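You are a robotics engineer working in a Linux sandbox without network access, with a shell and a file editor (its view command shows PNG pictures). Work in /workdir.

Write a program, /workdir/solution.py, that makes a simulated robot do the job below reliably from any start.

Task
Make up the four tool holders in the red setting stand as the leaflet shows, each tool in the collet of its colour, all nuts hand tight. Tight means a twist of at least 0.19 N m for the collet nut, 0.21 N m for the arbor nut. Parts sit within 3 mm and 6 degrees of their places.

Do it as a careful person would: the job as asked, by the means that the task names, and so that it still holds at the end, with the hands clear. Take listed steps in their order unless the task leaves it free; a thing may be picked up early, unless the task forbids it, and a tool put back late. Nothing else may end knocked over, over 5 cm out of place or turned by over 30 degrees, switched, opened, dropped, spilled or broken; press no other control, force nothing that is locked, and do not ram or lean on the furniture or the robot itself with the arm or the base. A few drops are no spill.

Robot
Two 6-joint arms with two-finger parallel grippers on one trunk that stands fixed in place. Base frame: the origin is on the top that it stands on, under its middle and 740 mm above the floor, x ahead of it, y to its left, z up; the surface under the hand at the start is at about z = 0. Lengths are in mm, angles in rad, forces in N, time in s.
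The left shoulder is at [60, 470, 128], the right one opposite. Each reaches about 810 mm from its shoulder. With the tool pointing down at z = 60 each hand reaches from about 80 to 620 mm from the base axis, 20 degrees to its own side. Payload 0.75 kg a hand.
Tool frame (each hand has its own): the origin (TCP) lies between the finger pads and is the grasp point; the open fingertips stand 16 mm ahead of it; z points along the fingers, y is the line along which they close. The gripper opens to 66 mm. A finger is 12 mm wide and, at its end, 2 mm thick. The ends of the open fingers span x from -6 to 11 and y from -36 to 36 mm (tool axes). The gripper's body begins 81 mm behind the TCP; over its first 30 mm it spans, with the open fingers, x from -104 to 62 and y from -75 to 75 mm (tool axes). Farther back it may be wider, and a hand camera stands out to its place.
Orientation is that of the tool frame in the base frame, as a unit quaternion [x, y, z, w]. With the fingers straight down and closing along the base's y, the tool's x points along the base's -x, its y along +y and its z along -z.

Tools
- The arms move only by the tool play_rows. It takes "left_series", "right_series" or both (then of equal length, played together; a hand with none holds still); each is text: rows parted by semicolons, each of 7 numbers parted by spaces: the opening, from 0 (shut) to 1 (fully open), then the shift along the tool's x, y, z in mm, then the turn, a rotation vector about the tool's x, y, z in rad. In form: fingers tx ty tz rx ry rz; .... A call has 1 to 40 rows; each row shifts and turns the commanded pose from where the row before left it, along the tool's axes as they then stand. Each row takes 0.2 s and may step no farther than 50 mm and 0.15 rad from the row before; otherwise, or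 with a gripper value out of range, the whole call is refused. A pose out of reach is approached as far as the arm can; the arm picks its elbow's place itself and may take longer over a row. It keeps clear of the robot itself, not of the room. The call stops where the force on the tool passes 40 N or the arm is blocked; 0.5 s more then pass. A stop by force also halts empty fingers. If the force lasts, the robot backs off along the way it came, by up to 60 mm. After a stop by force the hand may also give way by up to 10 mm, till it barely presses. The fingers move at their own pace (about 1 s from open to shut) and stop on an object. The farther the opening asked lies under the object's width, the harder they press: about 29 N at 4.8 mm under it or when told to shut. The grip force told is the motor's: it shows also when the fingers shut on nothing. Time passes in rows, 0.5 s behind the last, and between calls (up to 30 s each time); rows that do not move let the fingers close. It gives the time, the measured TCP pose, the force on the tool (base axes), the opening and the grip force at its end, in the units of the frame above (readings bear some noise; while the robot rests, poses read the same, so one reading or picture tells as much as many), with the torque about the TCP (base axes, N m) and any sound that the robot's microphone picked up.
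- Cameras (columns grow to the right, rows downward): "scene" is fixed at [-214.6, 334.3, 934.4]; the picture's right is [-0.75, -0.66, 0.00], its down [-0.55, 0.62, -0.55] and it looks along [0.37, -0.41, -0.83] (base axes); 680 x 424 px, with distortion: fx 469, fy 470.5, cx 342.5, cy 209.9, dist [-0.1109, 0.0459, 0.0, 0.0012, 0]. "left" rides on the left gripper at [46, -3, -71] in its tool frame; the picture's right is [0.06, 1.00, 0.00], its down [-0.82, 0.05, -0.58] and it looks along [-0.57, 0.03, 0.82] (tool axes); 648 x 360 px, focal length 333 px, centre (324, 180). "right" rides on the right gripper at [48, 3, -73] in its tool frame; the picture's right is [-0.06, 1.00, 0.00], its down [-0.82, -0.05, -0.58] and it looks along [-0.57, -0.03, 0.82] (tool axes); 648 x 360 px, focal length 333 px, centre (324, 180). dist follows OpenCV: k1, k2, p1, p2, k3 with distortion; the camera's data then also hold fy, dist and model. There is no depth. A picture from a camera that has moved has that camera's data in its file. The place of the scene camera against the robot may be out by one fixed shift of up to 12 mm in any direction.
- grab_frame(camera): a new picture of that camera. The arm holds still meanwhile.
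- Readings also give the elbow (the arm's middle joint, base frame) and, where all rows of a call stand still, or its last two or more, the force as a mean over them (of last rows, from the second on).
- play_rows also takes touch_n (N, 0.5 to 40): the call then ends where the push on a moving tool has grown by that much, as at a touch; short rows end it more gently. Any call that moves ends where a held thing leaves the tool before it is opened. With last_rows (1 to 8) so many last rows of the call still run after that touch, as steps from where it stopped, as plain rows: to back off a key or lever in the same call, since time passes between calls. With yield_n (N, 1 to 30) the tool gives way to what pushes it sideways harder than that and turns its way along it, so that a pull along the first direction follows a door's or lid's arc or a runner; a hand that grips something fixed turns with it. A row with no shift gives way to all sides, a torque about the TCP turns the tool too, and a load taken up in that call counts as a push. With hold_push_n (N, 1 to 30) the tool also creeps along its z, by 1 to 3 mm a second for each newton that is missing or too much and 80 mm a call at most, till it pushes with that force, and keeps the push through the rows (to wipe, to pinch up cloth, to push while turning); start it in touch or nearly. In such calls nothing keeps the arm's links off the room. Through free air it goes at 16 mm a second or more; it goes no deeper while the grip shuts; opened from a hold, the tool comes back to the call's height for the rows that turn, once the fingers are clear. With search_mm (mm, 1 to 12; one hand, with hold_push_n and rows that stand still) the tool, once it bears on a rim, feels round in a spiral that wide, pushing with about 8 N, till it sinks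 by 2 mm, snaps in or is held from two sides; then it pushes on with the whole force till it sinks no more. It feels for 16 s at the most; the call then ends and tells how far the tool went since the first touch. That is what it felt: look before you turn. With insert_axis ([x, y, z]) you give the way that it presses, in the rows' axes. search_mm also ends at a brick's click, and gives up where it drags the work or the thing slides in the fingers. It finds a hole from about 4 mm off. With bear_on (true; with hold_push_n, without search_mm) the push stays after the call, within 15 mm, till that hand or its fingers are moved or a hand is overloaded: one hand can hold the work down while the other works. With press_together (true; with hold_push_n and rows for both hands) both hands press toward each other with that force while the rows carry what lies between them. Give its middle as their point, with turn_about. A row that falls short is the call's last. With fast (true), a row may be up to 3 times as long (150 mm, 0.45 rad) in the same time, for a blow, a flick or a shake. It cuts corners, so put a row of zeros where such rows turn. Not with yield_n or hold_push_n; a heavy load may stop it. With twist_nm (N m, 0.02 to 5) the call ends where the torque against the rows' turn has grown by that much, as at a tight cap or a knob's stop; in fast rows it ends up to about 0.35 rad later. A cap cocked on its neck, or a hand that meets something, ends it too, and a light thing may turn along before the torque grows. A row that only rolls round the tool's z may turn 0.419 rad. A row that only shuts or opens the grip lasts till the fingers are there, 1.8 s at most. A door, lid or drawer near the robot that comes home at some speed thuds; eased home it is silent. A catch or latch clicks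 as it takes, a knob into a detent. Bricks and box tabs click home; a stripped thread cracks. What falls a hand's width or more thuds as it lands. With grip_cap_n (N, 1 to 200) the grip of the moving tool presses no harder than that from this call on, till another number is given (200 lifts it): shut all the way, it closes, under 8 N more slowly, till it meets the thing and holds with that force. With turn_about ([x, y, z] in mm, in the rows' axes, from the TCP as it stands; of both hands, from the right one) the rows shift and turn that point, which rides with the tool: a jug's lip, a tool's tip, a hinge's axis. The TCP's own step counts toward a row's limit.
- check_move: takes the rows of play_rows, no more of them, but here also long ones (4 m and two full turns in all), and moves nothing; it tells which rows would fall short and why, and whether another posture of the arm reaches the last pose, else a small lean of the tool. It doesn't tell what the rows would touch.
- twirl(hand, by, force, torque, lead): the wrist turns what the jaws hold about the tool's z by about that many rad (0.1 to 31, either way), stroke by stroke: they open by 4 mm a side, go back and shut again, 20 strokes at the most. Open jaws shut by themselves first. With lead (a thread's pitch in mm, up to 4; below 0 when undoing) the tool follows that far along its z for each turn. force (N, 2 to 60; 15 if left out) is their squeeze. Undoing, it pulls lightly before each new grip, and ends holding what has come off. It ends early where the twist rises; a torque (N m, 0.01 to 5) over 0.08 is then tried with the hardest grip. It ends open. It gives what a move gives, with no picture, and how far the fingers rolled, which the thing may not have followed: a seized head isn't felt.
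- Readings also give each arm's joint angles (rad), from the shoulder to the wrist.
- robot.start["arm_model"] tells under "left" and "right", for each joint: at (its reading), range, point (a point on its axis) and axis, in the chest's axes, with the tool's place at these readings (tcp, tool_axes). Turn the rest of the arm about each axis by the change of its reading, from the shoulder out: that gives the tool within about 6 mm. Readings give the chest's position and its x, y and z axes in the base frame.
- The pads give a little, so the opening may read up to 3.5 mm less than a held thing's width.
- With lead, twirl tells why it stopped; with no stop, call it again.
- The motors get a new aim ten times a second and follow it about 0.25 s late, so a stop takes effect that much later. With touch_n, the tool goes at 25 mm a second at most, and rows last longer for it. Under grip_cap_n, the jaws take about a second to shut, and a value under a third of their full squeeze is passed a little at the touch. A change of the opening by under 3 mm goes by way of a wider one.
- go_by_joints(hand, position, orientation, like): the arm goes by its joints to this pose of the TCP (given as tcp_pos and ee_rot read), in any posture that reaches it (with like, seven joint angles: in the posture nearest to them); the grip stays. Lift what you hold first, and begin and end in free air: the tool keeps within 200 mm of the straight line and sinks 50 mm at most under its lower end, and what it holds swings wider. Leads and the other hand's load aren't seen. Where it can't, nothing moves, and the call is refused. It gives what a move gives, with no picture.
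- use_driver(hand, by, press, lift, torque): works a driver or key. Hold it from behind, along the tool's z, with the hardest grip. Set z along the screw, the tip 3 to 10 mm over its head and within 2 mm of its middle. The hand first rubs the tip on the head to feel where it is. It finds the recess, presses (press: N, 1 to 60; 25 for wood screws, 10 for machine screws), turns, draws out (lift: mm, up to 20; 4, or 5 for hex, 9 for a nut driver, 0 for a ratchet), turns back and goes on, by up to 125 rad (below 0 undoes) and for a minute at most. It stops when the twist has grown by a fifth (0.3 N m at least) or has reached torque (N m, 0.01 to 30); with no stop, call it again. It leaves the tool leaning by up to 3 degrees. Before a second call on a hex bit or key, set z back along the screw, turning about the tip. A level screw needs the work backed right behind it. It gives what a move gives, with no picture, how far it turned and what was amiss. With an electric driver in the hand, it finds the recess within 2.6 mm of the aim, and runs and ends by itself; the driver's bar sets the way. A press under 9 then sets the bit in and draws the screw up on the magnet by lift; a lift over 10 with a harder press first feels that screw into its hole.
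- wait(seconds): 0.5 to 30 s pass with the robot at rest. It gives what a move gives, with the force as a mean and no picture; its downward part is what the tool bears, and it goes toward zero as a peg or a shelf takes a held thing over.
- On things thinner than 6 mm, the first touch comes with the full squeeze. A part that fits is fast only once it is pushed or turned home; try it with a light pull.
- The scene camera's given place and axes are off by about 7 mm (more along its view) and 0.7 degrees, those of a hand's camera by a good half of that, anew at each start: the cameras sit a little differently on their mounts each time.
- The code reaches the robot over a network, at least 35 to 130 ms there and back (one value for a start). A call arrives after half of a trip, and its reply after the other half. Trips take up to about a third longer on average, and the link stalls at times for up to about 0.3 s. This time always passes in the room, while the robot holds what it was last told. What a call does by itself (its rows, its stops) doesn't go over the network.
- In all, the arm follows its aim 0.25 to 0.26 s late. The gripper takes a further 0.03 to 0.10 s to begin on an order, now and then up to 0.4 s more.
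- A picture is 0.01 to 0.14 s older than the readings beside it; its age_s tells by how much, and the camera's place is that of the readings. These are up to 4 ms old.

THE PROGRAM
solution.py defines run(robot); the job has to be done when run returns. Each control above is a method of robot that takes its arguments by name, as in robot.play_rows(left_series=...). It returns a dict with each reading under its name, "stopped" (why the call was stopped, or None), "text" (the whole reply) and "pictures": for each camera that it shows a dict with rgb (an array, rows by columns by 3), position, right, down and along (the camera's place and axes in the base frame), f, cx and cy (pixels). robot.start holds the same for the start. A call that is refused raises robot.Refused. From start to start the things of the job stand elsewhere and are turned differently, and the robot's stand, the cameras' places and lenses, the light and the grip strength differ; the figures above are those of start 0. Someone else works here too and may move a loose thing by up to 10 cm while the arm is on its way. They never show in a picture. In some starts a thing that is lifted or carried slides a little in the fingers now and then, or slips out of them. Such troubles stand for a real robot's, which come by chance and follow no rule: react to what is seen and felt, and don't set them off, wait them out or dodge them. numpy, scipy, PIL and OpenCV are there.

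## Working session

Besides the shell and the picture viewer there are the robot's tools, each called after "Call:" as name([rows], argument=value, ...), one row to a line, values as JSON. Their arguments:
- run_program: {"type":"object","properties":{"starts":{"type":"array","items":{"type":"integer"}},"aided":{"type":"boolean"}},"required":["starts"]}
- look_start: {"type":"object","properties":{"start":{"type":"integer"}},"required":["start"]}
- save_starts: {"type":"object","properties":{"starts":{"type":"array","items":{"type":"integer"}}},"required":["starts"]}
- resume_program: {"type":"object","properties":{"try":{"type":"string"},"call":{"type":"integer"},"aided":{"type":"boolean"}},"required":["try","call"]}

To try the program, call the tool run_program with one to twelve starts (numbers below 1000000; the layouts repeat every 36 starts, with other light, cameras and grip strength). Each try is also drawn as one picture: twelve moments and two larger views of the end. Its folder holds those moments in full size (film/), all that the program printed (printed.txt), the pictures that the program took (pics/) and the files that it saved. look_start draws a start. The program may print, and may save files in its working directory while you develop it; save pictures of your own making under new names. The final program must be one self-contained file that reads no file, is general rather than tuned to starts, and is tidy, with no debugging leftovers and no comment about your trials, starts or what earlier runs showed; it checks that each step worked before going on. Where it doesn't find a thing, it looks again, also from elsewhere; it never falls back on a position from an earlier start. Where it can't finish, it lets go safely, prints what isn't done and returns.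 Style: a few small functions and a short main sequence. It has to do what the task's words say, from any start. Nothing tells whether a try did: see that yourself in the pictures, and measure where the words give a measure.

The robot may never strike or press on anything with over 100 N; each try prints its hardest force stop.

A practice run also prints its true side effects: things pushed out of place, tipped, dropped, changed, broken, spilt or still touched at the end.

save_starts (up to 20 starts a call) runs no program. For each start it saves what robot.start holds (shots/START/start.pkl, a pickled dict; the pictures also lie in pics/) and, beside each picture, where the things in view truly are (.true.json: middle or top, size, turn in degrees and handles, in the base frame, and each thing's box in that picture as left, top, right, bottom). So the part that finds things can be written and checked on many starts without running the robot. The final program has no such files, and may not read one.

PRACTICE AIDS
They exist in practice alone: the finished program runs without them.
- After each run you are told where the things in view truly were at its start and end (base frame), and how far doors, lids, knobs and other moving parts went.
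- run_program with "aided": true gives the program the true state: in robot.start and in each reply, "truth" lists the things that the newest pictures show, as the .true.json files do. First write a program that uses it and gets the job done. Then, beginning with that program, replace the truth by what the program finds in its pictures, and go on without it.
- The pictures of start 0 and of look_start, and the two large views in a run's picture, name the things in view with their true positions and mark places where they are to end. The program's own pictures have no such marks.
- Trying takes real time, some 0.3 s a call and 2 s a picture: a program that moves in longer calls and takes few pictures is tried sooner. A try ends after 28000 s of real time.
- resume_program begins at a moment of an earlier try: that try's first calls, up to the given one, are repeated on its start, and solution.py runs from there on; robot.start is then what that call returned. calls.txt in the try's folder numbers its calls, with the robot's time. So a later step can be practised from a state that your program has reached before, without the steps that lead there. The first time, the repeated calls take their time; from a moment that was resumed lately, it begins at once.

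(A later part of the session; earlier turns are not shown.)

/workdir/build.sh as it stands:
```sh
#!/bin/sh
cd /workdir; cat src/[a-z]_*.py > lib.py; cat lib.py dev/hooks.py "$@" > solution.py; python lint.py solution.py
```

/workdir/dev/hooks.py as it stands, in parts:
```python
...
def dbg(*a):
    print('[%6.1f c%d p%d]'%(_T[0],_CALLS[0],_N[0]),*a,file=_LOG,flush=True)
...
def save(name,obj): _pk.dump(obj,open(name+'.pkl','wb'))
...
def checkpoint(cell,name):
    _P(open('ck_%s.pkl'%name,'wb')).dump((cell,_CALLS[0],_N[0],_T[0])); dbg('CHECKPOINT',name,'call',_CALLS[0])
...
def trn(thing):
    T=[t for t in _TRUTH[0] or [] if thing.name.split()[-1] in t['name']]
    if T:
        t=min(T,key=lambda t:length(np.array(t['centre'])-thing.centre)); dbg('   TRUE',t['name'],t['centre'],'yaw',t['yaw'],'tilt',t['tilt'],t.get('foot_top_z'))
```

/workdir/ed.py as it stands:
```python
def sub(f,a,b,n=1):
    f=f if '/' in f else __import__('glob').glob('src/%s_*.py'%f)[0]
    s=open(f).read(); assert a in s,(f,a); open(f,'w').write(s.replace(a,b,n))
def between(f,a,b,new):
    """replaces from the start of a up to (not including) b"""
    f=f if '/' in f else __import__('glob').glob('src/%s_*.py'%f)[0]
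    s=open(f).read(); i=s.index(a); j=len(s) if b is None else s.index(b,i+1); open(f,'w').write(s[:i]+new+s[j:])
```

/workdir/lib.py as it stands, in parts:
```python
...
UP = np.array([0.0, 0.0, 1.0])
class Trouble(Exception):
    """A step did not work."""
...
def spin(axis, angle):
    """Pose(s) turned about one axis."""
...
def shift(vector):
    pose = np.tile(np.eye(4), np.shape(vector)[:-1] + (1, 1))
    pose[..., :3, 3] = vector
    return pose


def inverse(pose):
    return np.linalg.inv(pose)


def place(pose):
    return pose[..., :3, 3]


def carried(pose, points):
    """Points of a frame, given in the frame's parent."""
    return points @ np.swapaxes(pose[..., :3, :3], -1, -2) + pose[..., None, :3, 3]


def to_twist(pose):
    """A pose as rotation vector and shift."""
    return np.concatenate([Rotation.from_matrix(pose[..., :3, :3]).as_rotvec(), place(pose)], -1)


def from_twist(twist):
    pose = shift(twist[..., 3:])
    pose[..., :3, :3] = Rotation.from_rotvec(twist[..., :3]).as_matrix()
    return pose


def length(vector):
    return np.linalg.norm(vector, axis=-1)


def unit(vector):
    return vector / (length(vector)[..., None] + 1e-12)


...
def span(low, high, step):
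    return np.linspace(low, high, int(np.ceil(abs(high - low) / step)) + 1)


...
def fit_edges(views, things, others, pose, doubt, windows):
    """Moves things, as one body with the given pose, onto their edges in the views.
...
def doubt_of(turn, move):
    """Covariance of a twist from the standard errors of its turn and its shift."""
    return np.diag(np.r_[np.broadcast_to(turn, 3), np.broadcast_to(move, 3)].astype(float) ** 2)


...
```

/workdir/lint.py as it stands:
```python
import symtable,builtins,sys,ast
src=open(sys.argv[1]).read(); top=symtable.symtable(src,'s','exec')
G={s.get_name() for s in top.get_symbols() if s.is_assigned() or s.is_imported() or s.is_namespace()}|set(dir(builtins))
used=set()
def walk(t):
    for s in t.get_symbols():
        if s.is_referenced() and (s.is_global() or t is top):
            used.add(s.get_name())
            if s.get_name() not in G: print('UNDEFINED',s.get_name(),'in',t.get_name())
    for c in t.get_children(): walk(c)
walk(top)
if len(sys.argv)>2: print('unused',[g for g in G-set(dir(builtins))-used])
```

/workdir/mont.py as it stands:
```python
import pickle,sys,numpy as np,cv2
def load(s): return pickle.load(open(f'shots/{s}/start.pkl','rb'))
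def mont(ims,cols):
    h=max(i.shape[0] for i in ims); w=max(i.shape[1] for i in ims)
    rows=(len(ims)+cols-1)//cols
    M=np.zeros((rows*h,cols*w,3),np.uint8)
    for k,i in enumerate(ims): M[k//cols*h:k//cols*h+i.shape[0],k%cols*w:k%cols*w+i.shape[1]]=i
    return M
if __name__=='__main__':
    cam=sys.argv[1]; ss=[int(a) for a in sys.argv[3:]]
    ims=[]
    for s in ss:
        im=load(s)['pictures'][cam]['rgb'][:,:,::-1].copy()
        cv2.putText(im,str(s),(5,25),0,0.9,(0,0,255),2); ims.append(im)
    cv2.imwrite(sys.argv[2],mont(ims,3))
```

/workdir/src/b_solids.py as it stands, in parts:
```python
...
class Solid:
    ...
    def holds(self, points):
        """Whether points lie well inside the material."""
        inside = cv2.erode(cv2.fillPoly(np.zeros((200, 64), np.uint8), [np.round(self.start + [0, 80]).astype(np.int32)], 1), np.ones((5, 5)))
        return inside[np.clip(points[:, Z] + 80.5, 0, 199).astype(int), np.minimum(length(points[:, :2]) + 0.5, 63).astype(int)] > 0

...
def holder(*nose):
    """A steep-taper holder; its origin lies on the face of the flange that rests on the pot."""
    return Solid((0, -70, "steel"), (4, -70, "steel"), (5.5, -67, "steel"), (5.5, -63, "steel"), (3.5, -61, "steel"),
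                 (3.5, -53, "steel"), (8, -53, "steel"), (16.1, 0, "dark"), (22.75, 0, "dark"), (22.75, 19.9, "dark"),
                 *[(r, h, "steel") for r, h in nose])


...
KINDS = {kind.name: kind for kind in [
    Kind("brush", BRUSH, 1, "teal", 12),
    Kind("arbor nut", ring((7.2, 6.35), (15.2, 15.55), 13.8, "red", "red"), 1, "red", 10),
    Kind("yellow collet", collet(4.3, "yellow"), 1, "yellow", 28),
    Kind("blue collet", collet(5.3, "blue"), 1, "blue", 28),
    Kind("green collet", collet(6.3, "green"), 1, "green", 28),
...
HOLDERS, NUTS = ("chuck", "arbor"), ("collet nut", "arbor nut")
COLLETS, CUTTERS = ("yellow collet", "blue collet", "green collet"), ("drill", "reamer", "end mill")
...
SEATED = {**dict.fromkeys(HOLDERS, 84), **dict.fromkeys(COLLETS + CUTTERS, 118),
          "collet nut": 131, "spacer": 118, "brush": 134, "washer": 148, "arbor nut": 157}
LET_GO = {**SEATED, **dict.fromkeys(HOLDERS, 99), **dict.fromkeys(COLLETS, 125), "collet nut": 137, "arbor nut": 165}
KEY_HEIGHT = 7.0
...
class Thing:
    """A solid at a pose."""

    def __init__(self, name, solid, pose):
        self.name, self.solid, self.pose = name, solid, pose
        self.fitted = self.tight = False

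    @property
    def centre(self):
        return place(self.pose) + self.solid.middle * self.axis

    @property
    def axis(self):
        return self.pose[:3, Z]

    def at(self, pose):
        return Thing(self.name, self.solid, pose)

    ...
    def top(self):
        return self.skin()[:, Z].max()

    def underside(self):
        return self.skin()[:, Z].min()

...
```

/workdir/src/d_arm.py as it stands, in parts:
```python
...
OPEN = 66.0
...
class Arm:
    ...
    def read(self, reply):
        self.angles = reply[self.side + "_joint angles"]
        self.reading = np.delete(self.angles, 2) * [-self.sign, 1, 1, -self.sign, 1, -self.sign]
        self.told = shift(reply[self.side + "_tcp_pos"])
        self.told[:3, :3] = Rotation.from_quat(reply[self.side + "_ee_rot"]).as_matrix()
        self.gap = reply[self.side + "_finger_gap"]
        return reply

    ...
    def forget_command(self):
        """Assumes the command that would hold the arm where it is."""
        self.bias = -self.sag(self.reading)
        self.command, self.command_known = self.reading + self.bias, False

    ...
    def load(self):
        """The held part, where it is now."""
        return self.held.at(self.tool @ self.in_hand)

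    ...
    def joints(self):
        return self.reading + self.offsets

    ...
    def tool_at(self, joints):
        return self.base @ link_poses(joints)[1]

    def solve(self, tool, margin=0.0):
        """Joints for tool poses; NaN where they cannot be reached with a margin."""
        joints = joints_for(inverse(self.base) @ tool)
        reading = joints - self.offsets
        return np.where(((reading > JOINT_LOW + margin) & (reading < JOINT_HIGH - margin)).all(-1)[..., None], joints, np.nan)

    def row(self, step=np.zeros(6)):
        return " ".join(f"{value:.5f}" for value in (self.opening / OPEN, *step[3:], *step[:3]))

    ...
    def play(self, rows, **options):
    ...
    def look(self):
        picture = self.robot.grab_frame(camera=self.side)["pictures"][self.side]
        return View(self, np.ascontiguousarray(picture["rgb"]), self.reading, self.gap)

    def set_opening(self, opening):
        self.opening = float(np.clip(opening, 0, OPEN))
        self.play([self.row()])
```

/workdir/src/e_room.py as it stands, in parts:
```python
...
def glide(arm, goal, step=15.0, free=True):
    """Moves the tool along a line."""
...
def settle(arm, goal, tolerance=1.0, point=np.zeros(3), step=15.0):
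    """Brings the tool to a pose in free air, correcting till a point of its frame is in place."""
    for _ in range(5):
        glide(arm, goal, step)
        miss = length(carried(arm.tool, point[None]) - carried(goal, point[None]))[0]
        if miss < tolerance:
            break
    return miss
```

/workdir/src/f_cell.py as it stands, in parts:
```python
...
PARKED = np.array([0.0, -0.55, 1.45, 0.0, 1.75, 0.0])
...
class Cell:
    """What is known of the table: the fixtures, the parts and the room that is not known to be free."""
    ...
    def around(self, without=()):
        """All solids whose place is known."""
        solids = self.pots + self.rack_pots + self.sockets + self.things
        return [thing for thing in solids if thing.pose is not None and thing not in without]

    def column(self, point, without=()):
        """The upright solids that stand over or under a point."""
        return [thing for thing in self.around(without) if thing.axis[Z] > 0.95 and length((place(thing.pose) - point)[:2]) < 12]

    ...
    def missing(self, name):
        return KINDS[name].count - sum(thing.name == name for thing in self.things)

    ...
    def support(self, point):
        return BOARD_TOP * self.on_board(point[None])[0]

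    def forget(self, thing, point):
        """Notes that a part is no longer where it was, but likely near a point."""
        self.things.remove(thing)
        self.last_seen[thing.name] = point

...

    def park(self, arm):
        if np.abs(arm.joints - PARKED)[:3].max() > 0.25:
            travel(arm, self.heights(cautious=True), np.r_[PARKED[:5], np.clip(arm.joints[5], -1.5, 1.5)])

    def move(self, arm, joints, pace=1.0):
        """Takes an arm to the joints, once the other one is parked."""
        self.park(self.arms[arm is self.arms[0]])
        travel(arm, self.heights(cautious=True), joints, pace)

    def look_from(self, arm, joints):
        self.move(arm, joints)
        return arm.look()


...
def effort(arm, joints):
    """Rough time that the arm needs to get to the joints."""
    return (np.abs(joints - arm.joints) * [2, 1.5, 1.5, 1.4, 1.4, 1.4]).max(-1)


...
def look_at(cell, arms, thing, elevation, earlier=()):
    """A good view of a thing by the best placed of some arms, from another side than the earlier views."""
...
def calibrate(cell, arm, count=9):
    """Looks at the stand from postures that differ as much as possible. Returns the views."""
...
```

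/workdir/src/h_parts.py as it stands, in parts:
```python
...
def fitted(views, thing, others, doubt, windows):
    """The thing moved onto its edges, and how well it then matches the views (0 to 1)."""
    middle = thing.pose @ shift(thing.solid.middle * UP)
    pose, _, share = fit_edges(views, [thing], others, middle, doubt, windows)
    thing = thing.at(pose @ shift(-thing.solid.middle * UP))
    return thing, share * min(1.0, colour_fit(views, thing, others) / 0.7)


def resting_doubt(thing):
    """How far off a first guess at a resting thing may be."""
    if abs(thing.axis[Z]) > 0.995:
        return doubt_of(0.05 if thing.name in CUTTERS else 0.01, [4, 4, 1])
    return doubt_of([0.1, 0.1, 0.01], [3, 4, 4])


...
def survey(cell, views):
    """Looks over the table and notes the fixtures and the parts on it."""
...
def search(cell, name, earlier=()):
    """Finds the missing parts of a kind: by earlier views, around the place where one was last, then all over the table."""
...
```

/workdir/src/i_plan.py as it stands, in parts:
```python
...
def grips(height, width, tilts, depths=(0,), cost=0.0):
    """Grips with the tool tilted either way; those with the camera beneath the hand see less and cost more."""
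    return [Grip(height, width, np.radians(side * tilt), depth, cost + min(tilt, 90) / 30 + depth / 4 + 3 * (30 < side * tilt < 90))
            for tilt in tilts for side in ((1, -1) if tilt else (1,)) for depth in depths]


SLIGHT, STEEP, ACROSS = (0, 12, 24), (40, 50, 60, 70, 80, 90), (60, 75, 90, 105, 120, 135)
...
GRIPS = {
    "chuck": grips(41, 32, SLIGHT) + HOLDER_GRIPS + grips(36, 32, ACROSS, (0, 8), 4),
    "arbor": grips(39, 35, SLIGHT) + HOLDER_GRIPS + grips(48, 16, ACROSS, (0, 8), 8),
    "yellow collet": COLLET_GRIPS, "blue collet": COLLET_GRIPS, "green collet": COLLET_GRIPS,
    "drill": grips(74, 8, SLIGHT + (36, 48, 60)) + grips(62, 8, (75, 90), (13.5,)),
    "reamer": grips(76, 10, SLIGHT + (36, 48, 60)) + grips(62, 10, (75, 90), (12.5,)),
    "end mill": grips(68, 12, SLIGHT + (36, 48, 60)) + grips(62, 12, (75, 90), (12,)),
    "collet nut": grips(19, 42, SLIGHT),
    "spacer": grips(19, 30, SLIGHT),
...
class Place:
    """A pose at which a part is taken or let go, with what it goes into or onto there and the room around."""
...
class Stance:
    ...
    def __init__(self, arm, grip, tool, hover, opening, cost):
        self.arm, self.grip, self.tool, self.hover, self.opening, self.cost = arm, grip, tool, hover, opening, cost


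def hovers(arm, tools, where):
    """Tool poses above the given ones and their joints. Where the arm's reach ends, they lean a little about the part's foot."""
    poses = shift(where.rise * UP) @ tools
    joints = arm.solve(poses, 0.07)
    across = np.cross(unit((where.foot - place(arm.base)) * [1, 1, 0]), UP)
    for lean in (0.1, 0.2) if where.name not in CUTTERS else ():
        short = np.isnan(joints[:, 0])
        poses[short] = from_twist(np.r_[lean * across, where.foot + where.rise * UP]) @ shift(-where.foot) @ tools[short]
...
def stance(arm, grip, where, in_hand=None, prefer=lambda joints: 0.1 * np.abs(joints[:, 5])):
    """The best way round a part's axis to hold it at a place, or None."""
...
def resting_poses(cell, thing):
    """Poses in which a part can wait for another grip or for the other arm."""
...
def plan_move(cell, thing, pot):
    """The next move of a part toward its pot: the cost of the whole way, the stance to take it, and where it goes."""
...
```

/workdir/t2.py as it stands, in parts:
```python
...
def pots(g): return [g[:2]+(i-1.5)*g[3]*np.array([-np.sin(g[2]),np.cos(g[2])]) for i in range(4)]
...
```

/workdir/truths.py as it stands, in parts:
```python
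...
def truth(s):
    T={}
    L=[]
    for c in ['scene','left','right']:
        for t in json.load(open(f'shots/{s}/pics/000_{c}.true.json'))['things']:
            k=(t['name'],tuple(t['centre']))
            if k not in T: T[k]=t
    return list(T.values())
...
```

```bash
cd /workdir; cat truths.py; cat off.py; python - <<'E'
import json
d=json.load(open('shots/0/pics/000_scene.true.json')) if __import__('os').path.exists('shots/0/pics/000_scene.true.json') else None
import glob; print(glob.glob('shots/0/*'), glob.glob('shots/0/*/*'))
E
```

```text
import json,pickle
def truth(s):
    T={}
    L=[]
    for c in ['scene','left','right']:
        for t in json.load(open(f'shots/{s}/pics/000_{c}.true.json'))['things']:
            k=(t['name'],tuple(t['centre']))
            if k not in T: T[k]=t
    return list(T.values())
if __name__=='__main__':
    names=set()
    for s in range(36):
        T=truth(s)
        for t in T: names.add(t['name'])
        f=lambda t:'(%d,%d,%d|y%d t%d)'%(*t['centre'],t['yaw'],t['tilt'])
        print(s,len(T),'H',' '.join(f(t) for t in T if t['name']=='collet chuck'),'A',' '.join(f(t) for t in T if t['name']=='brush arbor'))
    print(names)
    for s in range(36):
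        T=truth(s)
        f=lambda t:'%s(%d,%d,%d%s)'%(t['name'][0],*t['centre'],'' if t['tilt']==0 else ' t%d'%t['tilt'])
        print(s,' '.join(f(t) for t in sorted(T,key=lambda t:t['name']) if t['name'].endswith('collet')),'|',' '.join(f(t) for t in sorted(T,key=lambda t:t['name']) if t['name'] in('drill','reamer','end mill','spacer sleeve')), [t['yaw'] for t in T if t['name']=='drill'])
import pickle,glob,re,os,time
from lib import *
from mont import load,mont
from truths import truth
np.set_printoptions(suppress=True,precision=2,linewidth=200)
def open_run(run):
    s=int(run.split('start')[1]); d='runs/'+run
    class R: start=load(s%36)
    cell=Cell(R); err,st,sg,greys=pickle.load(open(d+'/cal.pkl','rb')); views=[]; cell.set_stand(st)
    arms={a.side:a for a in cell.arms}
    P=[pickle.load(open(f,'rb')) for f in sorted(glob.glob(d+'/v/*.pkl'))]
    for p in P: a=arms[p['side']]; a.built_mount,a.built_shoulder=p['built_mount'],p['shoulder']
    for a,e,g in zip(cell.arms,err,greys): a.set_errors(e); a.lens.grey=g
    cell.sightings=[(arms[x[0]],)+tuple(x[1:]) for x in sg]
    for i,p in enumerate(P):
        v=View(arms[p['side']],cv2.imread(d+'/v/%03d.png'%i)[...,::-1].copy(),p['reading'],p['gap']); v.n=i; v.info=p; views.append(v)
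    return cell,views
NM={'collet chuck':'chuck','brush arbor':'arbor','spacer sleeve':'spacer','deburring brush':'brush','brush washer':'washer'}
def true_thing(t):
    so=KINDS[NM.get(t['name'],t['name'])].solid; a,b=np.radians([t['yaw'],t['tilt']]); ax=np.array([np.cos(a)*np.sin(b),np.sin(a)*np.sin(b),np.cos(b)])
    return Thing(NM.get(t['name'],t['name']),so,pointing(np.array(t['centre'])-so.middle*ax,ax))
def true_things(s): return [true_thing(t) for t in truth(s) if NM.get(t['name'],t['name']) in KINDS]
def draw(view,things,others=(),im=None,col=(0,255,0)):
    im=view.rgb[...,::-1].copy() if im is None else im
    for t in things:
        p,_,_=visible_edges(view,[t],[o for o in others if o is not t])
        for u in view.project(p): im[int(round(u[1])),int(round(u[0]))]=col
    return im
def crop(view,im,thing,size=200,R=None):
    c=view.project(thing.centre); r=(R or thing.solid.bound*1.25)*332.6/length(thing.centre-view.eye); k=size/2/r
    return cv2.warpAffine(im,np.array([[k,0,size/2-k*c[0]],[0,k,size/2-k*c[1]]]),(size,size),flags=cv2.INTER_CUBIC)
['shots/0/start.pkl', 'shots/0/pics'] ['shots/0/pics/000_scene.png', 'shots/0/pics/000_left.json', 'shots/0/pics/000_left.png', 'shots/0/pics/000_scene.json', 'shots/0/pics/000_scene.true.json', 'shots/0/pics/000_right.true.json', 'shots/0/pics/000_right.png', 'shots/0/pics/000_left.true.json', 'shots/0/pics/000_right.json']
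```

View /workdir/start0/pics/000_scene.png

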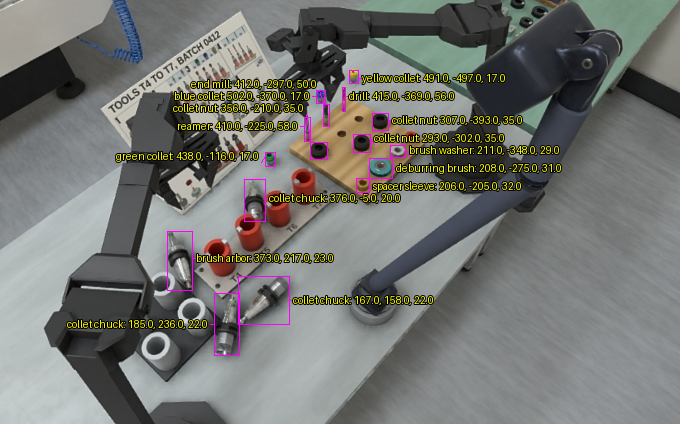

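```bash
cd /workdir && python - <<'E'
from truths import truth
for s in range(0,36,1):
    T=truth(s)
    f=lambda t:'(%d,%d,%d%s)'%(*t['centre'],'' if t['tilt']==0 else ' t%d'%t['tilt'])
    g=lambda n:''.join(f(t) for t in T if t['name']==n)
    print(s,'N',g('collet nut'),'S',g('spacer sleeve'),'B',g('deburring brush'),'W',g('brush washer'),'A',g('arbor nut'))
print([t for t in truth(1) if t['name'] in('arbor nut','collet nut','brush arbor')][:3])
E
```

```text
0 N (356,-210,35)(293,-302,35)(307,-393,35) S (206,-205,32) B (208,-275,31) W (211,-348,29) A 
1 N (369,-310,35)(315,-392,35)(294,-484,35) S (232,-292,32) B (242,-355,31) W (232,-435,29) A 
2 N (333,-173,35)(326,-255,35)(333,-317,35) S (389,-206,32) B (250,-215,31) W (250,-288,29) A 
3 N (326,-129,35)(324,-201,35)(300,-280,35) S (222,-112,32) B (242,-169,31) W (241,-242,29) A 
4 N (299,-166,35)(301,-238,35)(316,-304,35) S (216,-140,32) B (217,-210,31) W (219,-283,29) A 
5 N (254,-149,35)(283,-245,35)(283,-317,35) S (200,-145,32) B (200,-215,31) W (200,-288,29) A 
6 N (321,-186,35)(314,-275,35)(381,-332,35) S (234,-172,32) B (232,-242,31) W (230,-315,29) A 
7 N (283,-173,35)(283,-245,35)(254,-305,35) S (200,-145,32) B (200,-215,31) W (200,-288,29) A 
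8 N (314,-317,35)(342,-378,35)(332,-485,35) S  B (234,-365,31) W (239,-438,29) A (243,-496,31)
9 N (287,-154,35)(290,-226,35)(341,-304,35) S (202,-130,32) B (206,-200,31) W (209,-273,29) A 
10 N (317,-276,35)(275,-347,35)(302,-414,35) S (162,-285,32) B (187,-350,31) W (202,-415,29) A 
11 N (333,-323,35)(346,-403,35)(330,-487,35) S (250,-295,32) B (250,-365,31) W (250,-438,29) A (250,-497,31)
12 N (304,-453,35)(301,-525,35)(335,-595,35) S (222,-421,32) B (219,-491,31) W (216,-564,29) A 
13 N (333,-223,35)(333,-295,35)(353,-362,35) S (250,-195,32) B (250,-265,31) W (250,-338,29) A 
14 N (279,-151,35)(286,-243,35)(293,-315,35) S (220,-160,32) B (201,-221,31) W (208,-294,29) A 
15 N (333,-423,35)(333,-495,35)(363,-556,35) S (250,-395,32) B (250,-465,31) W (250,-538,29) A 
16 N (329,-366,35)(339,-438,35)(412,-454,35) S (270,-346,32) B (263,-421,31) W (263,-492,29) A (436,-527,31)
17 N (303,-342,35)(343,-410,35)(301,-486,35) S (220,-313,32) B (220,-383,31) W (219,-456,29) A 
18 N (388,-395,35)(326,-306,35)(318,-453,35) S (390,-286,32) B (230,-333,31) W (318,-379,29) A 
19 N (363,-313,35)(299,-375,35)(306,-447,35) S (206,-284,32) B (213,-354,31) W (221,-426,29) A 
20 N (312,-305,35)(298,-384,35)(372,-431,35) S (392,-342,32) B (228,-345,31) W (226,-418,29) A 
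21 N (355,-219,35)(333,-295,35)(333,-367,35) S (250,-195,32) B (250,-265,31) W (396,-341,29) A (250,-397,31)
22 N (339,-246,35)(395,-181,35)(331,-359,35) S (241,-190,32) B (247,-250,31) W (251,-389,29) A 
23 N (333,-223,35)(338,-309,35)(333,-367,35) S (273,-187,32) B (250,-265,31) W (405,-254,29) A (250,-397,31)
24 N (333,-323,35)(333,-395,35)(333,-467,35) S (250,-295,32) B (250,-365,31) W (250,-438,29) A (280,-501,31)
25 N (323,-262,35)(403,-422,35)(325,-429,35) S (342,-336,32) B (245,-312,31) W (252,-385,29) A (258,-444,31)
26 N (402,-484,35)(335,-501,35)(364,-565,35) S (373,-407,32) B (250,-476,31) W (255,-549,29) A 
27 N (333,-423,35)(333,-495,35)(333,-567,35) S (250,-395,32) B (250,-465,31) W (397,-534,29) A 
28 N (327,-348,35)(328,-420,35)(343,-505,35) S (244,-321,32) B (245,-391,31) W (246,-464,29) A (247,-523,31)
29 N (333,-323,35)(339,-467,35)(402,-371,35) S (230,-299,32) B (250,-365,31) W (250,-438,29) A 
30 N (332,-302,35)(333,-395,35)(376,-461,35) S (250,-295,32) B (237,-356,31) W (250,-438,29) A (250,-497,31)
31 N (333,-273,35)(333,-345,35)(395,-397,35) S (250,-245,32) B (266,-308,31) W (312,-423,29) A (250,-447,31)
32 N (289,-147,35)(264,-237,35) S (196,-120,32) B (178,-188,31) W (160,-259,29) A (146,-316,31)
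33 N (298,-216,35)(352,-286,35)(298,-360,35) S (215,-188,32) B (215,-258,31) W (215,-331,29) A 
34 N (326,-130,35)(327,-202,35)(358,-267,35) S (243,-103,32) B (244,-173,31) W (245,-246,29) A 
35 N (231,-168,35)(210,-237,35)(189,-305,35) S (160,-117,32) B (139,-184,31) W (118,-253,29) A 
[{'name': 'brush arbor', 'centre': [77.0, 214.0, 22.0], 'size': [43.0, 45.0, 154.0], 'yaw': 165.0, 'tilt': 90, 'foot_top_z': [0.0, 43.0], 'box': [318, 299, 365, 338]}, {'name': 'collet nut', 'centre': [369.0, -310.0, 35.0], 'size': [43.0, 43.0, 22.0], 'yaw': 139.0, 'tilt': 0, 'foot_top_z': [24.0, 46.0], 'box': [336, 156, 349, 169]}, {'name': 'collet nut', 'centre': [315.0, -392.0, 35.0], 'size': [43.0, 43.0, 22.0], 'yaw': -90.0, 'tilt': 0, 'foot_top_z': [24.0, 46.0], 'box': [362, 149, 375, 161]}]
```

```bash
cd /workdir && cat > src/j_work.py <<'E'
# ---------------------------------------------------------------- looking closely

NEAR_WINDOWS = (10, 7, 5, 3, 2)


def measured(cell, views, thing):
    """A thing as near views show it, and the match. On a pot it may stand higher or lower than was thought."""
    stacked = any(thing in cell.column(pot.centre) for pot in cell.pots)
    doubt = doubt_of(0.03, [1.5, 1.5, 4]) if stacked else resting_doubt(thing)
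    starts = [thing.at(shift(lift * UP) @ thing.pose) for lift in ((0, -4, 4, 8) if stacked else (0,))]
    seen, match = max((fitted(views, start, cell.around([thing]), doubt, NEAR_WINDOWS) for start in starts), key=lambda entry: entry[1])
    seen.pose = shift(max(0, cell.support(seen.centre) - 1 - seen.underside()) * (seen.name not in CUTTERS) * UP) @ seen.pose
    dbg("look", thing.name, "pic", [view.n for view in views], "match %.2f" % match, seen.centre - thing.centre, "at", place(seen.pose), seen.axis)
    return seen, match


def inspect(cell, arms, thing):
    """Looks at a thing from close by and notes how it stands. One that is gone is sought anew."""
    views = []
    while len(views) < 3:
        views.append(look_at(cell, arms, thing, 0.6 if thing.axis[Z] > 0.95 else 0.9, views))
        seen, match = measured(cell, views[-1:], thing)
        if match > 0.3:
            thing.pose = seen.pose
            trn(thing)
            return views[-1]
    trn(thing)
    cell.forget(thing, thing.centre)
    search(cell, thing.name, views)
    raise Trouble("the %s was not where it had been" % thing.name)


def look_at_load(arm):
    """Measures how the part sits in the hand; a heavy one may have swung between the pads. Returns the view."""
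    if not arm.holds():
        raise Trouble("the %s has slipped out" % arm.held.name)
    view, name, fits = arm.look(), arm.held.name, []
    swings = span(-0.6, 0.6, 0.1) if name in HOLDERS else (0, -0.15, 0.15) if name in COLLETS + CUTTERS else (0,)
    doubt = doubt_of([0.01, 0.08 if len(swings) > 1 else 0.01, 0.01], [2, 0.5, 2])
    for swing in swings:
        start = view.tool @ spin(Y, swing)
        pose, _, share = fit_edges([view], [arm.held.at(start @ arm.in_hand)], [], start, doubt, NEAR_WINDOWS)
        fits.append((share - 0.05 * abs(swing), pose))
    share, pose = max(fits, key=lambda entry: entry[0])
    dbg("load", name, "pic", view.n, "share %.2f gap %.1f" % (share, arm.gap), to_twist(inverse(view.tool) @ pose) * [57, 57, 57, 1, 1, 1])
    if share > 0.2:
        arm.in_hand = inverse(view.tool) @ pose @ arm.in_hand
    dbg("believed", arm.load.centre, "tilt %.1f" % np.degrees(np.arccos(arm.load.axis[Z])))
    trn(arm.load)
    return view


def sighted(view, where, load):
    """The pose of a place as this view has it; that takes out what is left of the arm's errors."""
    pose, _, share = fit_edges([view], where.column, [load], where.pose, doubt_of(0.002, [2, 2, 1]), (10, 6, 3, 2))
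    dbg("target share %.2f" % share, place(pose) - place(where.pose))
    return pose if share > 0.2 else where.pose


# ---------------------------------------------------------------- taking and giving

def close_to(arm):
    return lambda joints: 2 * length(joints - arm.joints)


def centred(in_hand):
    """A part's pose in the hand once the flat pads have closed on it."""
    axis = unit(in_hand[:3, Z] * [1, 0, 1])
    return shift(place(in_hand) * [1, 0, 1]) @ spin(Y, np.arctan2(axis[X], axis[Z]))


def approach(cell, thing, plan, earlier=()):
    """Brings the open fingers around a part, with a last look from above it. Returns the tool's pose there."""
    arm = plan.arm
    arm.opening = OPEN
    view = cell.look_from(arm, arm.solve(plan.hover))
    if thing.name not in CUTTERS and measured(cell, [view], thing)[1] < 0.12:
        inspect(cell, [arm], thing)
        raise Trouble("the %s does not show from above" % thing.name)
    seen = measured(cell, [*earlier, view], thing)[0]
    tool, thing.pose = seen.pose @ inverse(thing.pose) @ plan.tool, seen.pose
    arm.opening = plan.opening
    settle(arm, shift(min(30, thing.top() - thing.underside() + 5) * UP) @ tool, 2.0)
    if settle(arm, tool, 1.5, step=8) > 4:
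        raise Trouble("the fingers do not get around the %s" % thing.name)
    return tool


def close_on(arm, thing, grip):
    arm.grip = grip
    arm.set_opening(0)
    dbg("gripped", thing.name, arm.side, "h %.0f tilt %.0f gap %.1f" % (grip.height, np.degrees(grip.tilt), arm.gap))
    if not arm.holds():
        raise Trouble("the fingers missed the %s" % thing.name)


def pick(cell, thing, plan, view):
    arm = plan.arm
    tool = approach(cell, thing, plan, [view] if view.arm is arm else [])
    close_on(arm, thing, plan.grip)
    arm.take(thing, centred(inverse(arm.tool) @ thing.pose))
    thing.pose = None
    glide(arm, tool @ inverse(plan.tool) @ plan.hover, 10)
    look_at_load(arm)


def giving_stance(arm, where, prefer):
    plan = stance(arm, arm.grip, where, arm.in_hand, prefer)
    if plan is None:
        raise Trouble("the %s cannot be given as it is held" % arm.held.name)
    return plan


def carry(cell, arm, where):
    """Takes the held part over a place and sights on that. Returns the stance for giving it there."""
    plan = giving_stance(arm, where, lambda joints: 0.1 * np.abs(joints[:, 5]))
    for _ in range(4):
        cell.move(arm, arm.solve(plan.hover), 0.6 if arm.held.name in HOLDERS else 0.9)
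        before = arm.in_hand
        view = look_at_load(arm)
        plan = giving_stance(arm, where, close_to(arm))
        if before[:3, Z] @ arm.in_hand[:3, Z] > 0.998:
            break
    if where.column:
        plan.move_by(sighted(view, where, arm.load) @ inverse(where.pose))
    return plan


def feel_in(arm, plan, where, slack):
    """Lets the held part seek its hole and pushes it on. Tells whether it got within some slack of its depth."""
    for _ in range(3):
        arm.play([arm.row()] * 3, hold_push_n=6, search_mm=4, insert_axis=(-arm.in_hand[:3, Z]).tolist())
        short = place(arm.load.pose)[Z] - place(plan.tool @ arm.in_hand)[Z]
        dbg("felt in, short %.1f" % short, place(arm.load.pose) - place(plan.tool @ arm.in_hand))
        if short < slack or short > where.mouth - 3:
            break
    return short < slack


def lower(arm, plan, where):
    """Takes the held part from above its place down into it. Tells whether it got there."""
    name, foot = arm.held.name, arm.held.at(arm.in_hand).foot
    miss = settle(arm, plan.raised(where.mouth + 4), 2.0 if name in HOLDERS else 1.0, foot)
    dbg("over", "miss %.1f" % miss, place(inverse(where.pose) @ arm.load.pose))
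    if name in HOLDERS and where.column:
        before = arm.in_hand
        settle(arm, plan.raised(where.mouth - 15), 2.0, foot, 6)
        look_at_load(arm)
        plan.move_by(plan.tool @ before @ inverse(plan.tool @ arm.in_hand))
        return settle(arm, plan.tool, 1.5, step=8) < 5
    if name in COLLETS or not where.column:
        glide(arm, plan.tool, 5, free=False)
        return arm.tool[Z, 3] < plan.tool[Z, 3] + 5
    if name == "collet nut":
        settle(arm, plan.raised(12), 1.0, foot, 10)
    return feel_in(arm, plan, where, 8 if name in CUTTERS else 4)


def let_go(arm, plan, where):
    thing = arm.held
    arm.set_opening(plan.opening)
    arm.take(None, None)
    thing.pose = where.pose
    if where.column and thing.name not in NUTS:
        thing.pose = where.pose @ shift((SEATED[thing.name] + KEY_HEIGHT * (thing.name in HOLDERS) - LET_GO[thing.name]) * UP)
    return thing


def withdraw(arm, plan):
    glide(arm, plan.raised(25))
    arm.opening = OPEN
    glide(arm, plan.hover)


def deliver(cell, arm, where):
    """Puts the held part in a place. A nut is screwed on there."""
    for _ in range(3):
        plan = carry(cell, arm, where)
        if lower(arm, plan, where):
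            break
        glide(arm, shift((plan.hover[Z, 3] - arm.tool[Z, 3]) * UP) @ arm.tool, 8, free=False)
    else:
        raise Trouble("the %s does not go in" % arm.held.name)
    dbg("put at", place(inverse(where.pose) @ arm.load.pose))
    trn(arm.load)
    if arm.held.name in NUTS and where.column:
        nut = arm.held
        nut.pose = where.pose
        arm.take(None, None)
        screw_on(arm, nut, plan.tool)
    else:
        let_go(arm, plan, where)
    withdraw(arm, plan)


# ---------------------------------------------------------------- turning

NUT_PITCH, NUT_TORQUE = 1.5, 0.3


def twirl(arm, by):
    """Turns the nut between the fingers, which end open. Tells whether the twist rose to the torque."""
    reply = arm.read(arm.robot.twirl(hand=arm.side, by=by, force=15, torque=NUT_TORQUE, lead=NUT_PITCH))
    arm.opening = arm.gap
    arm.forget_command()
    return "torque" in (reply["stopped"] or "")


def screw_on(arm, nut, tool):
    """Turns a nut down till the torque is reached twice running. The tool's pose around the nut is given."""
    stops = 0
    for _ in range(7):
        stops = stops + 1 if twirl(arm, 12.5) else 0
        drop = min(2 * NUT_PITCH if not stops else 0, place(nut.pose)[Z] - SEATED[nut.name])
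        dbg("nut tool at", place(arm.tool) - place(tool))
        nut.pose, tool = shift(-drop * UP) @ nut.pose, shift(-drop * UP) @ tool
        arm.look(); trn(nut)
        if stops == 2:
            nut.turned = True
            return
        settle(arm, tool, 1.5)
    raise Trouble("the %s does not get tight" % nut.name)


def stance_from_above(cell, thing):
    """The handier arm's stance for turning an upright part, with the wrist wound up."""
    where = Place(cell, thing, thing.pose, 45)
    where.rise = max(45, max(other.top() for other in cell.column(thing.centre)) - thing.underside() - 100)
    plans = [stance(arm, GRIPS[thing.name][0], where, prefer=lambda joints: 20 * (np.abs(joints[:, 5]) < 0.9)) for arm in cell.arms]
    if not any(plans):
        raise Trouble("no arm can turn the %s" % thing.name)
    return min(filter(None, plans), key=lambda plan: plan.cost + effort(plan.arm, plan.arm.solve(plan.hover)))


def turn_onto_keys(arm, holder):
    """Turns a holder in its pot, bearing down lightly, till the pot's keys drop into its slots."""
    close_on(arm, holder, GRIPS[holder.name][0])
    z0, q0 = arm.tool[Z, 3], arm.joints[5]
    roll = arm.row(np.array([0, 0, -0.14 * np.sign(arm.joints[5]), 0, 0, 0]))
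    arm.play([arm.row()] * 3 + [roll] * 25, twist_nm=0.25, hold_push_n=4)
    dbg("keyed z", arm.tool[Z, 3] - z0, "turn", arm.joints[5] - q0)
    arm.set_opening(OPEN)
    holder.pose, holder.turned = shift((SEATED[holder.name] - place(holder.pose)[Z]) * UP) @ holder.pose, True


def turn_home(cell, thing):
    """Seats a holder on its keys, or tightens a nut, that already stands in its place."""
    plan = stance_from_above(cell, thing)
    tool = approach(cell, thing, plan)
    if thing.name in HOLDERS:
        turn_onto_keys(plan.arm, thing)
    else:
        screw_on(plan.arm, thing, tool)
    glide(plan.arm, shift((plan.hover[Z, 3] - plan.arm.tool[Z, 3]) * UP) @ plan.arm.tool)


# ---------------------------------------------------------------- the job

def rise(arm, height):
    try:
        glide(arm, arm.tool_at(raised(arm, arm.joints, height)), 10, free=False)
    except Trouble:
        arm.play([arm.row(np.r_[0, 0, 0, 10 * arm.tool[Z, :3]])] * 3)
        arm.forget_command()


def set_down(cell, arm):
    """Puts the held part wherever it can wait."""
    places = [Place(cell, arm.held, pose, 45) for pose in resting_poses(cell, arm.held)]
    options = [(plan.cost, where) for where in places if (plan := stance(arm, arm.grip, where, arm.in_hand))]
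    if not options:
        raise Trouble("there is no place for the %s" % arm.held.name)
    deliver(cell, arm, min(options, key=lambda option: option[0])[1])


def lose(cell, arm):
    cell.forget(arm.held, arm.load.centre)
    arm.take(None, None)


def recover(cell, arm):
    """Frees a hand after a mishap and lifts it clear."""
    arm.play([arm.row()] * 2)
    if arm.held is not None and arm.holds():
        try:
            rise(arm, 50)
            return set_down(cell, arm)
        except Trouble as trouble:
            dbg("TROUBLE in recover", trouble)
            if arm.held is not None and arm.holds():
                arm.play([arm.row(np.r_[0, 0, 0, -10 * arm.tool[Z, :3]])] * 30, touch_n=12)
    if arm.held is not None:
        lose(cell, arm)
    arm.set_opening(max(arm.opening, arm.gap + 8))
    rise(arm, 50)


def best_move(cell, name, pot):
    """The loose part of a kind that gets to a pot most easily, with the plan for its next move."""
    if cell.missing(name):
        search(cell, name)
    plans = [(plan_move(cell, thing, pot), thing) for thing in cell.things if thing.name == name and not thing.fitted]
    return min(plans, key=lambda entry: entry[0][0])


def move_on(cell, name, pot):
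    """Moves a part into its pot, or to a place from which it can get there."""
    (_, take, _), thing = best_move(cell, name, pot)
    view = inspect(cell, cell.arms if take is None else [take.arm], thing)
    cost, take, where = plan_move(cell, thing, pot)
    if take is None:
        raise Trouble("there is no way to take the %s" % name)
    dbg("PLAN", name, "cost %.1f take %.1f" % (cost, take.cost), "from", thing.centre, "to", place(where.pose), where.pose[:3, Z])
    thing.turned = False
    pick(cell, thing, take, view)
    deliver(cell, take.arm, where)


def seated(cell, thing, pot):
    """Turns a part home where that is needed, and checks by a look that it sits in its place."""
    if thing.name in HOLDERS + NUTS and not thing.turned:
        turn_home(cell, thing)
    inspect(cell, cell.arms, thing)
    seat = pot.pose @ shift(SEATED[thing.name] * UP)
    dbg("SEAT", thing.name, place(thing.pose) - place(seat), "tilt %.1f" % np.degrees(np.arccos(thing.axis[Z])))
    if length(place(thing.pose) - place(seat)) < 4 and thing.axis[Z] > np.cos(0.1):
        thing.pose, thing.fitted = seat, True
    return thing.fitted


def fit(cell, name, pot):
    """Brings a part of a kind to its place on a pot, starting over where something goes wrong."""
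    for _ in range(10):
        try:
            if any(seated(cell, thing, pot) for thing in cell.column(pot.centre) if thing.name == name):
                return
            move_on(cell, name, pot)
        except Trouble as trouble:
            dbg("TROUBLE", trouble)
            print("Starting over:", trouble)
            for arm in cell.arms:
                if not cell.parked(arm):
                    recover(cell, arm)
    raise Trouble("the %s could not be fitted" % name)


def hardship(cell, name, number):
    """How awkward it is to take the next part for a pot; below some level all are alike."""
    take = best_move(cell, name, cell.pots[number])[0][1]
    return np.inf if take is None else max(take.cost, 8)


def assemble(cell, to_do):
    """Fits the parts in the leaflet's order. Of the holders, those that lie free go first."""
    while to_do:
        holders = [job for job in to_do if job[0] in HOLDERS]
        name, number = min(holders, key=lambda job: hardship(cell, *job)) if len(holders) > 1 else to_do[0]
        fit(cell, name, cell.pots[number])
        to_do.remove((name, number))
        dbg("DONE", name, number)


# Each part with the number of its pot, T4 being the first.
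LEAFLET = [("arbor", 3), ("chuck", 2), ("chuck", 1), ("chuck", 0),
           ("yellow collet", 0), ("blue collet", 1), ("green collet", 2),
           ("drill", 0), ("reamer", 1), ("end mill", 2),
           ("collet nut", 0), ("collet nut", 1), ("collet nut", 2),
           ("spacer", 3), ("brush", 3), ("washer", 3), ("arbor nut", 3)]


E
python - <<'E'
from ed import *
sub('b','self.fitted = self.tight = False','self.fitted = self.turned = False')
sub('d','''    @property
    def load(self):''','''    def holds(self):
        """Whether the fingers are shut on something as wide as their grip expects."""
        return self.opening == 0 and self.grip.width - 5.5 < self.gap < self.grip.width + 3

    @property
    def load(self):''')
sub('f','''    def park(self, arm):
        if np.abs(arm.joints - PARKED)[:3].max() > 0.25:''','''    def parked(self, arm):
        return np.abs(arm.joints - PARKED)[:3].max() < 0.25

    def park(self, arm):
        if not self.parked(arm):''')
sub('i','''self.opening, self.cost = arm, grip, tool, hover, opening, cost
''','''self.opening, self.cost = arm, grip, tool, hover, opening, cost

    def move_by(self, motion):
        self.tool, self.hover = motion @ self.tool, motion @ self.hover

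    def raised(self, height):
        """The tool on its way down from above, when it is still so high."""
        share = min(1.0, height / (self.hover[Z, 3] - self.tool[Z, 3]))
        return self.tool @ from_twist(share * to_twist(inverse(self.tool) @ self.hover))
''')
sub('e','''    for _ in range(5):
        glide(arm, goal, step)
        miss = length(carried(arm.tool, point[None]) - carried(goal, point[None]))[0]
        if miss < tolerance:
            break''','''    miss = np.inf
    for _ in range(5):
        glide(arm, goal, step)
        before, miss = miss, length(carried(arm.tool, point[None]) - carried(goal, point[None]))[0]
        if miss < tolerance or miss > max(4, 0.8 * before):
            break''')
sub('i','"collet nut": grips(19, 42, SLIGHT)','"collet nut": grips(20, 42, SLIGHT)')
E
cat > dev/r6.py <<'E'
@guarded
def run(robot):
    cell=Cell(robot)
    views=[v for arm in cell.arms for v in calibrate(cell,arm,10)]
    survey(cell,views)
    save('cal',([a.errors for a in cell.arms],cell.stand,[(s[0].side,)+s[1:] for s in cell.sightings],[a.lens.grey for a in cell.arms]))
    dbg([n for n in KINDS if cell.missing(n)]); checkpoint(cell,'survey')
    for name in KINDS:
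        if cell.missing(name): search(cell,name,views)
    to_do=list(JOBS)
    try: assemble(cell,to_do)
    except Trouble as e: dbg('GAVE UP',e); print('GAVE UP',e,to_do[0])
    for arm in cell.arms: cell.park(arm)
JOBS=LEAFLET
E
./build.sh dev/r6.py; cat t25.py t18.py
```

```text
UNDEFINED self in top
UNDEFINED self in top
UNDEFINED points in top
from t18 import *
import lib
lib.dbg=lambda *a:None
def surveyed(s):
    f='tmp/things2_%d.pkl'%s; cell,views=open_run(f'011_start{s}'); views=[v for v in views if v.gap>60]
    if os.path.exists(f):
        cell.slabs,cell.board,cell.rack_pots,cell.sockets,T=pickle.load(open(f,'rb')); cell.things=[Thing(n,KINDS[n].solid,p) for n,p in T]; cell.unknown[:,2]=40
    else:
        lib.sweep=lambda *a:[]; survey(cell,views); recognise(cell,views,HOLDERS,True)
        pickle.dump((cell.slabs,cell.board,cell.rack_pots,cell.sockets,[(t.name,t.pose) for t in cell.things]),open(f,'wb'))
    return cell,views
if __name__=='__main__':
  for s in map(int,sys.argv[1:]):
    cell,views=surveyed(s); print('start',s,place(cell.stand).round()[:2],end=' '); t0=time.time()
    for name,n in [('arbor',3),('chuck',2),('chuck',1),('chuck',0),*zip(COLLETS,range(3)),*zip(CUTTERS,range(3)),*zip(['collet nut']*3,range(3)),('spacer',3),('brush',3),('washer',3),('arbor nut',3)]:
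        print('|',name[:3],end=' ')
        for k in range(3):
            loose=[t for t in cell.things if t.name==name and not t.fitted]
            if not loose: print('none',end=''); break
            (c,take,where),t=min([(plan_move(cell,t,cell.pots[n]),t) for t in loose],key=lambda e:e[0][0])
            if take is None or c>999: print('FAIL',end=''); where.final=True
            else: print('%s%s%d/%.0f'%(take.arm.side[0].upper(),'h%d:'%take.grip.height if name in HOLDERS and take.grip.height!=10 else '',round(np.degrees(take.grip.tilt)),c),end='' if where.final else '>P ' if where.column else '>T ')
            t.pose=where.pose
            if where.final: t.fitted=True; t.pose=cell.pots[n].pose@shift(SEATED[name]*UP); break
    print(' %.0fs'%(time.time()-t0))
from off import *
import sys
def prep(s):
    cell,views=open_run(f'011_start{s}'); views=[v for v in views if v.gap>60]
    note_fixtures(cell,views); return cell,views
if __name__=='__main__':
  for s in map(int,sys.argv[1:]):
    cell,views=prep(s); T=true_things(s); t0=time.time(); F=recognise(cell,views,KINDS); t1=time.time()
    def lab(t):
        d=min([(length(t.centre-o.centre),o.name) for o in T]); return '%s%.2f%s'%(t.name[:2]+t.name.split()[-1][0],t.match,'' if d[0]<10 and d[1]==t.name or t.name=='arbor nut' else '(%s %.0f)'%(d[1][:6],d[0]) if d[0]<40 else '(x)')
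    miss=[n for n in KINDS if cell.missing(n)]
    print(s,'%.0fs'%(t1-t0),*map(lab,cell.things),'MISS',miss,'rej',*[lab(t) for t,m in sorted(F,key=lambda e:-e[1]) if t not in cell.things and not overlap(t,cell.around())][:2])
    if miss:
        n=len(cell.things); recognise(cell,views,miss,True); print('    unusual %.0fs'%(time.time()-t1),*map(lab,cell.things[n:]))
```

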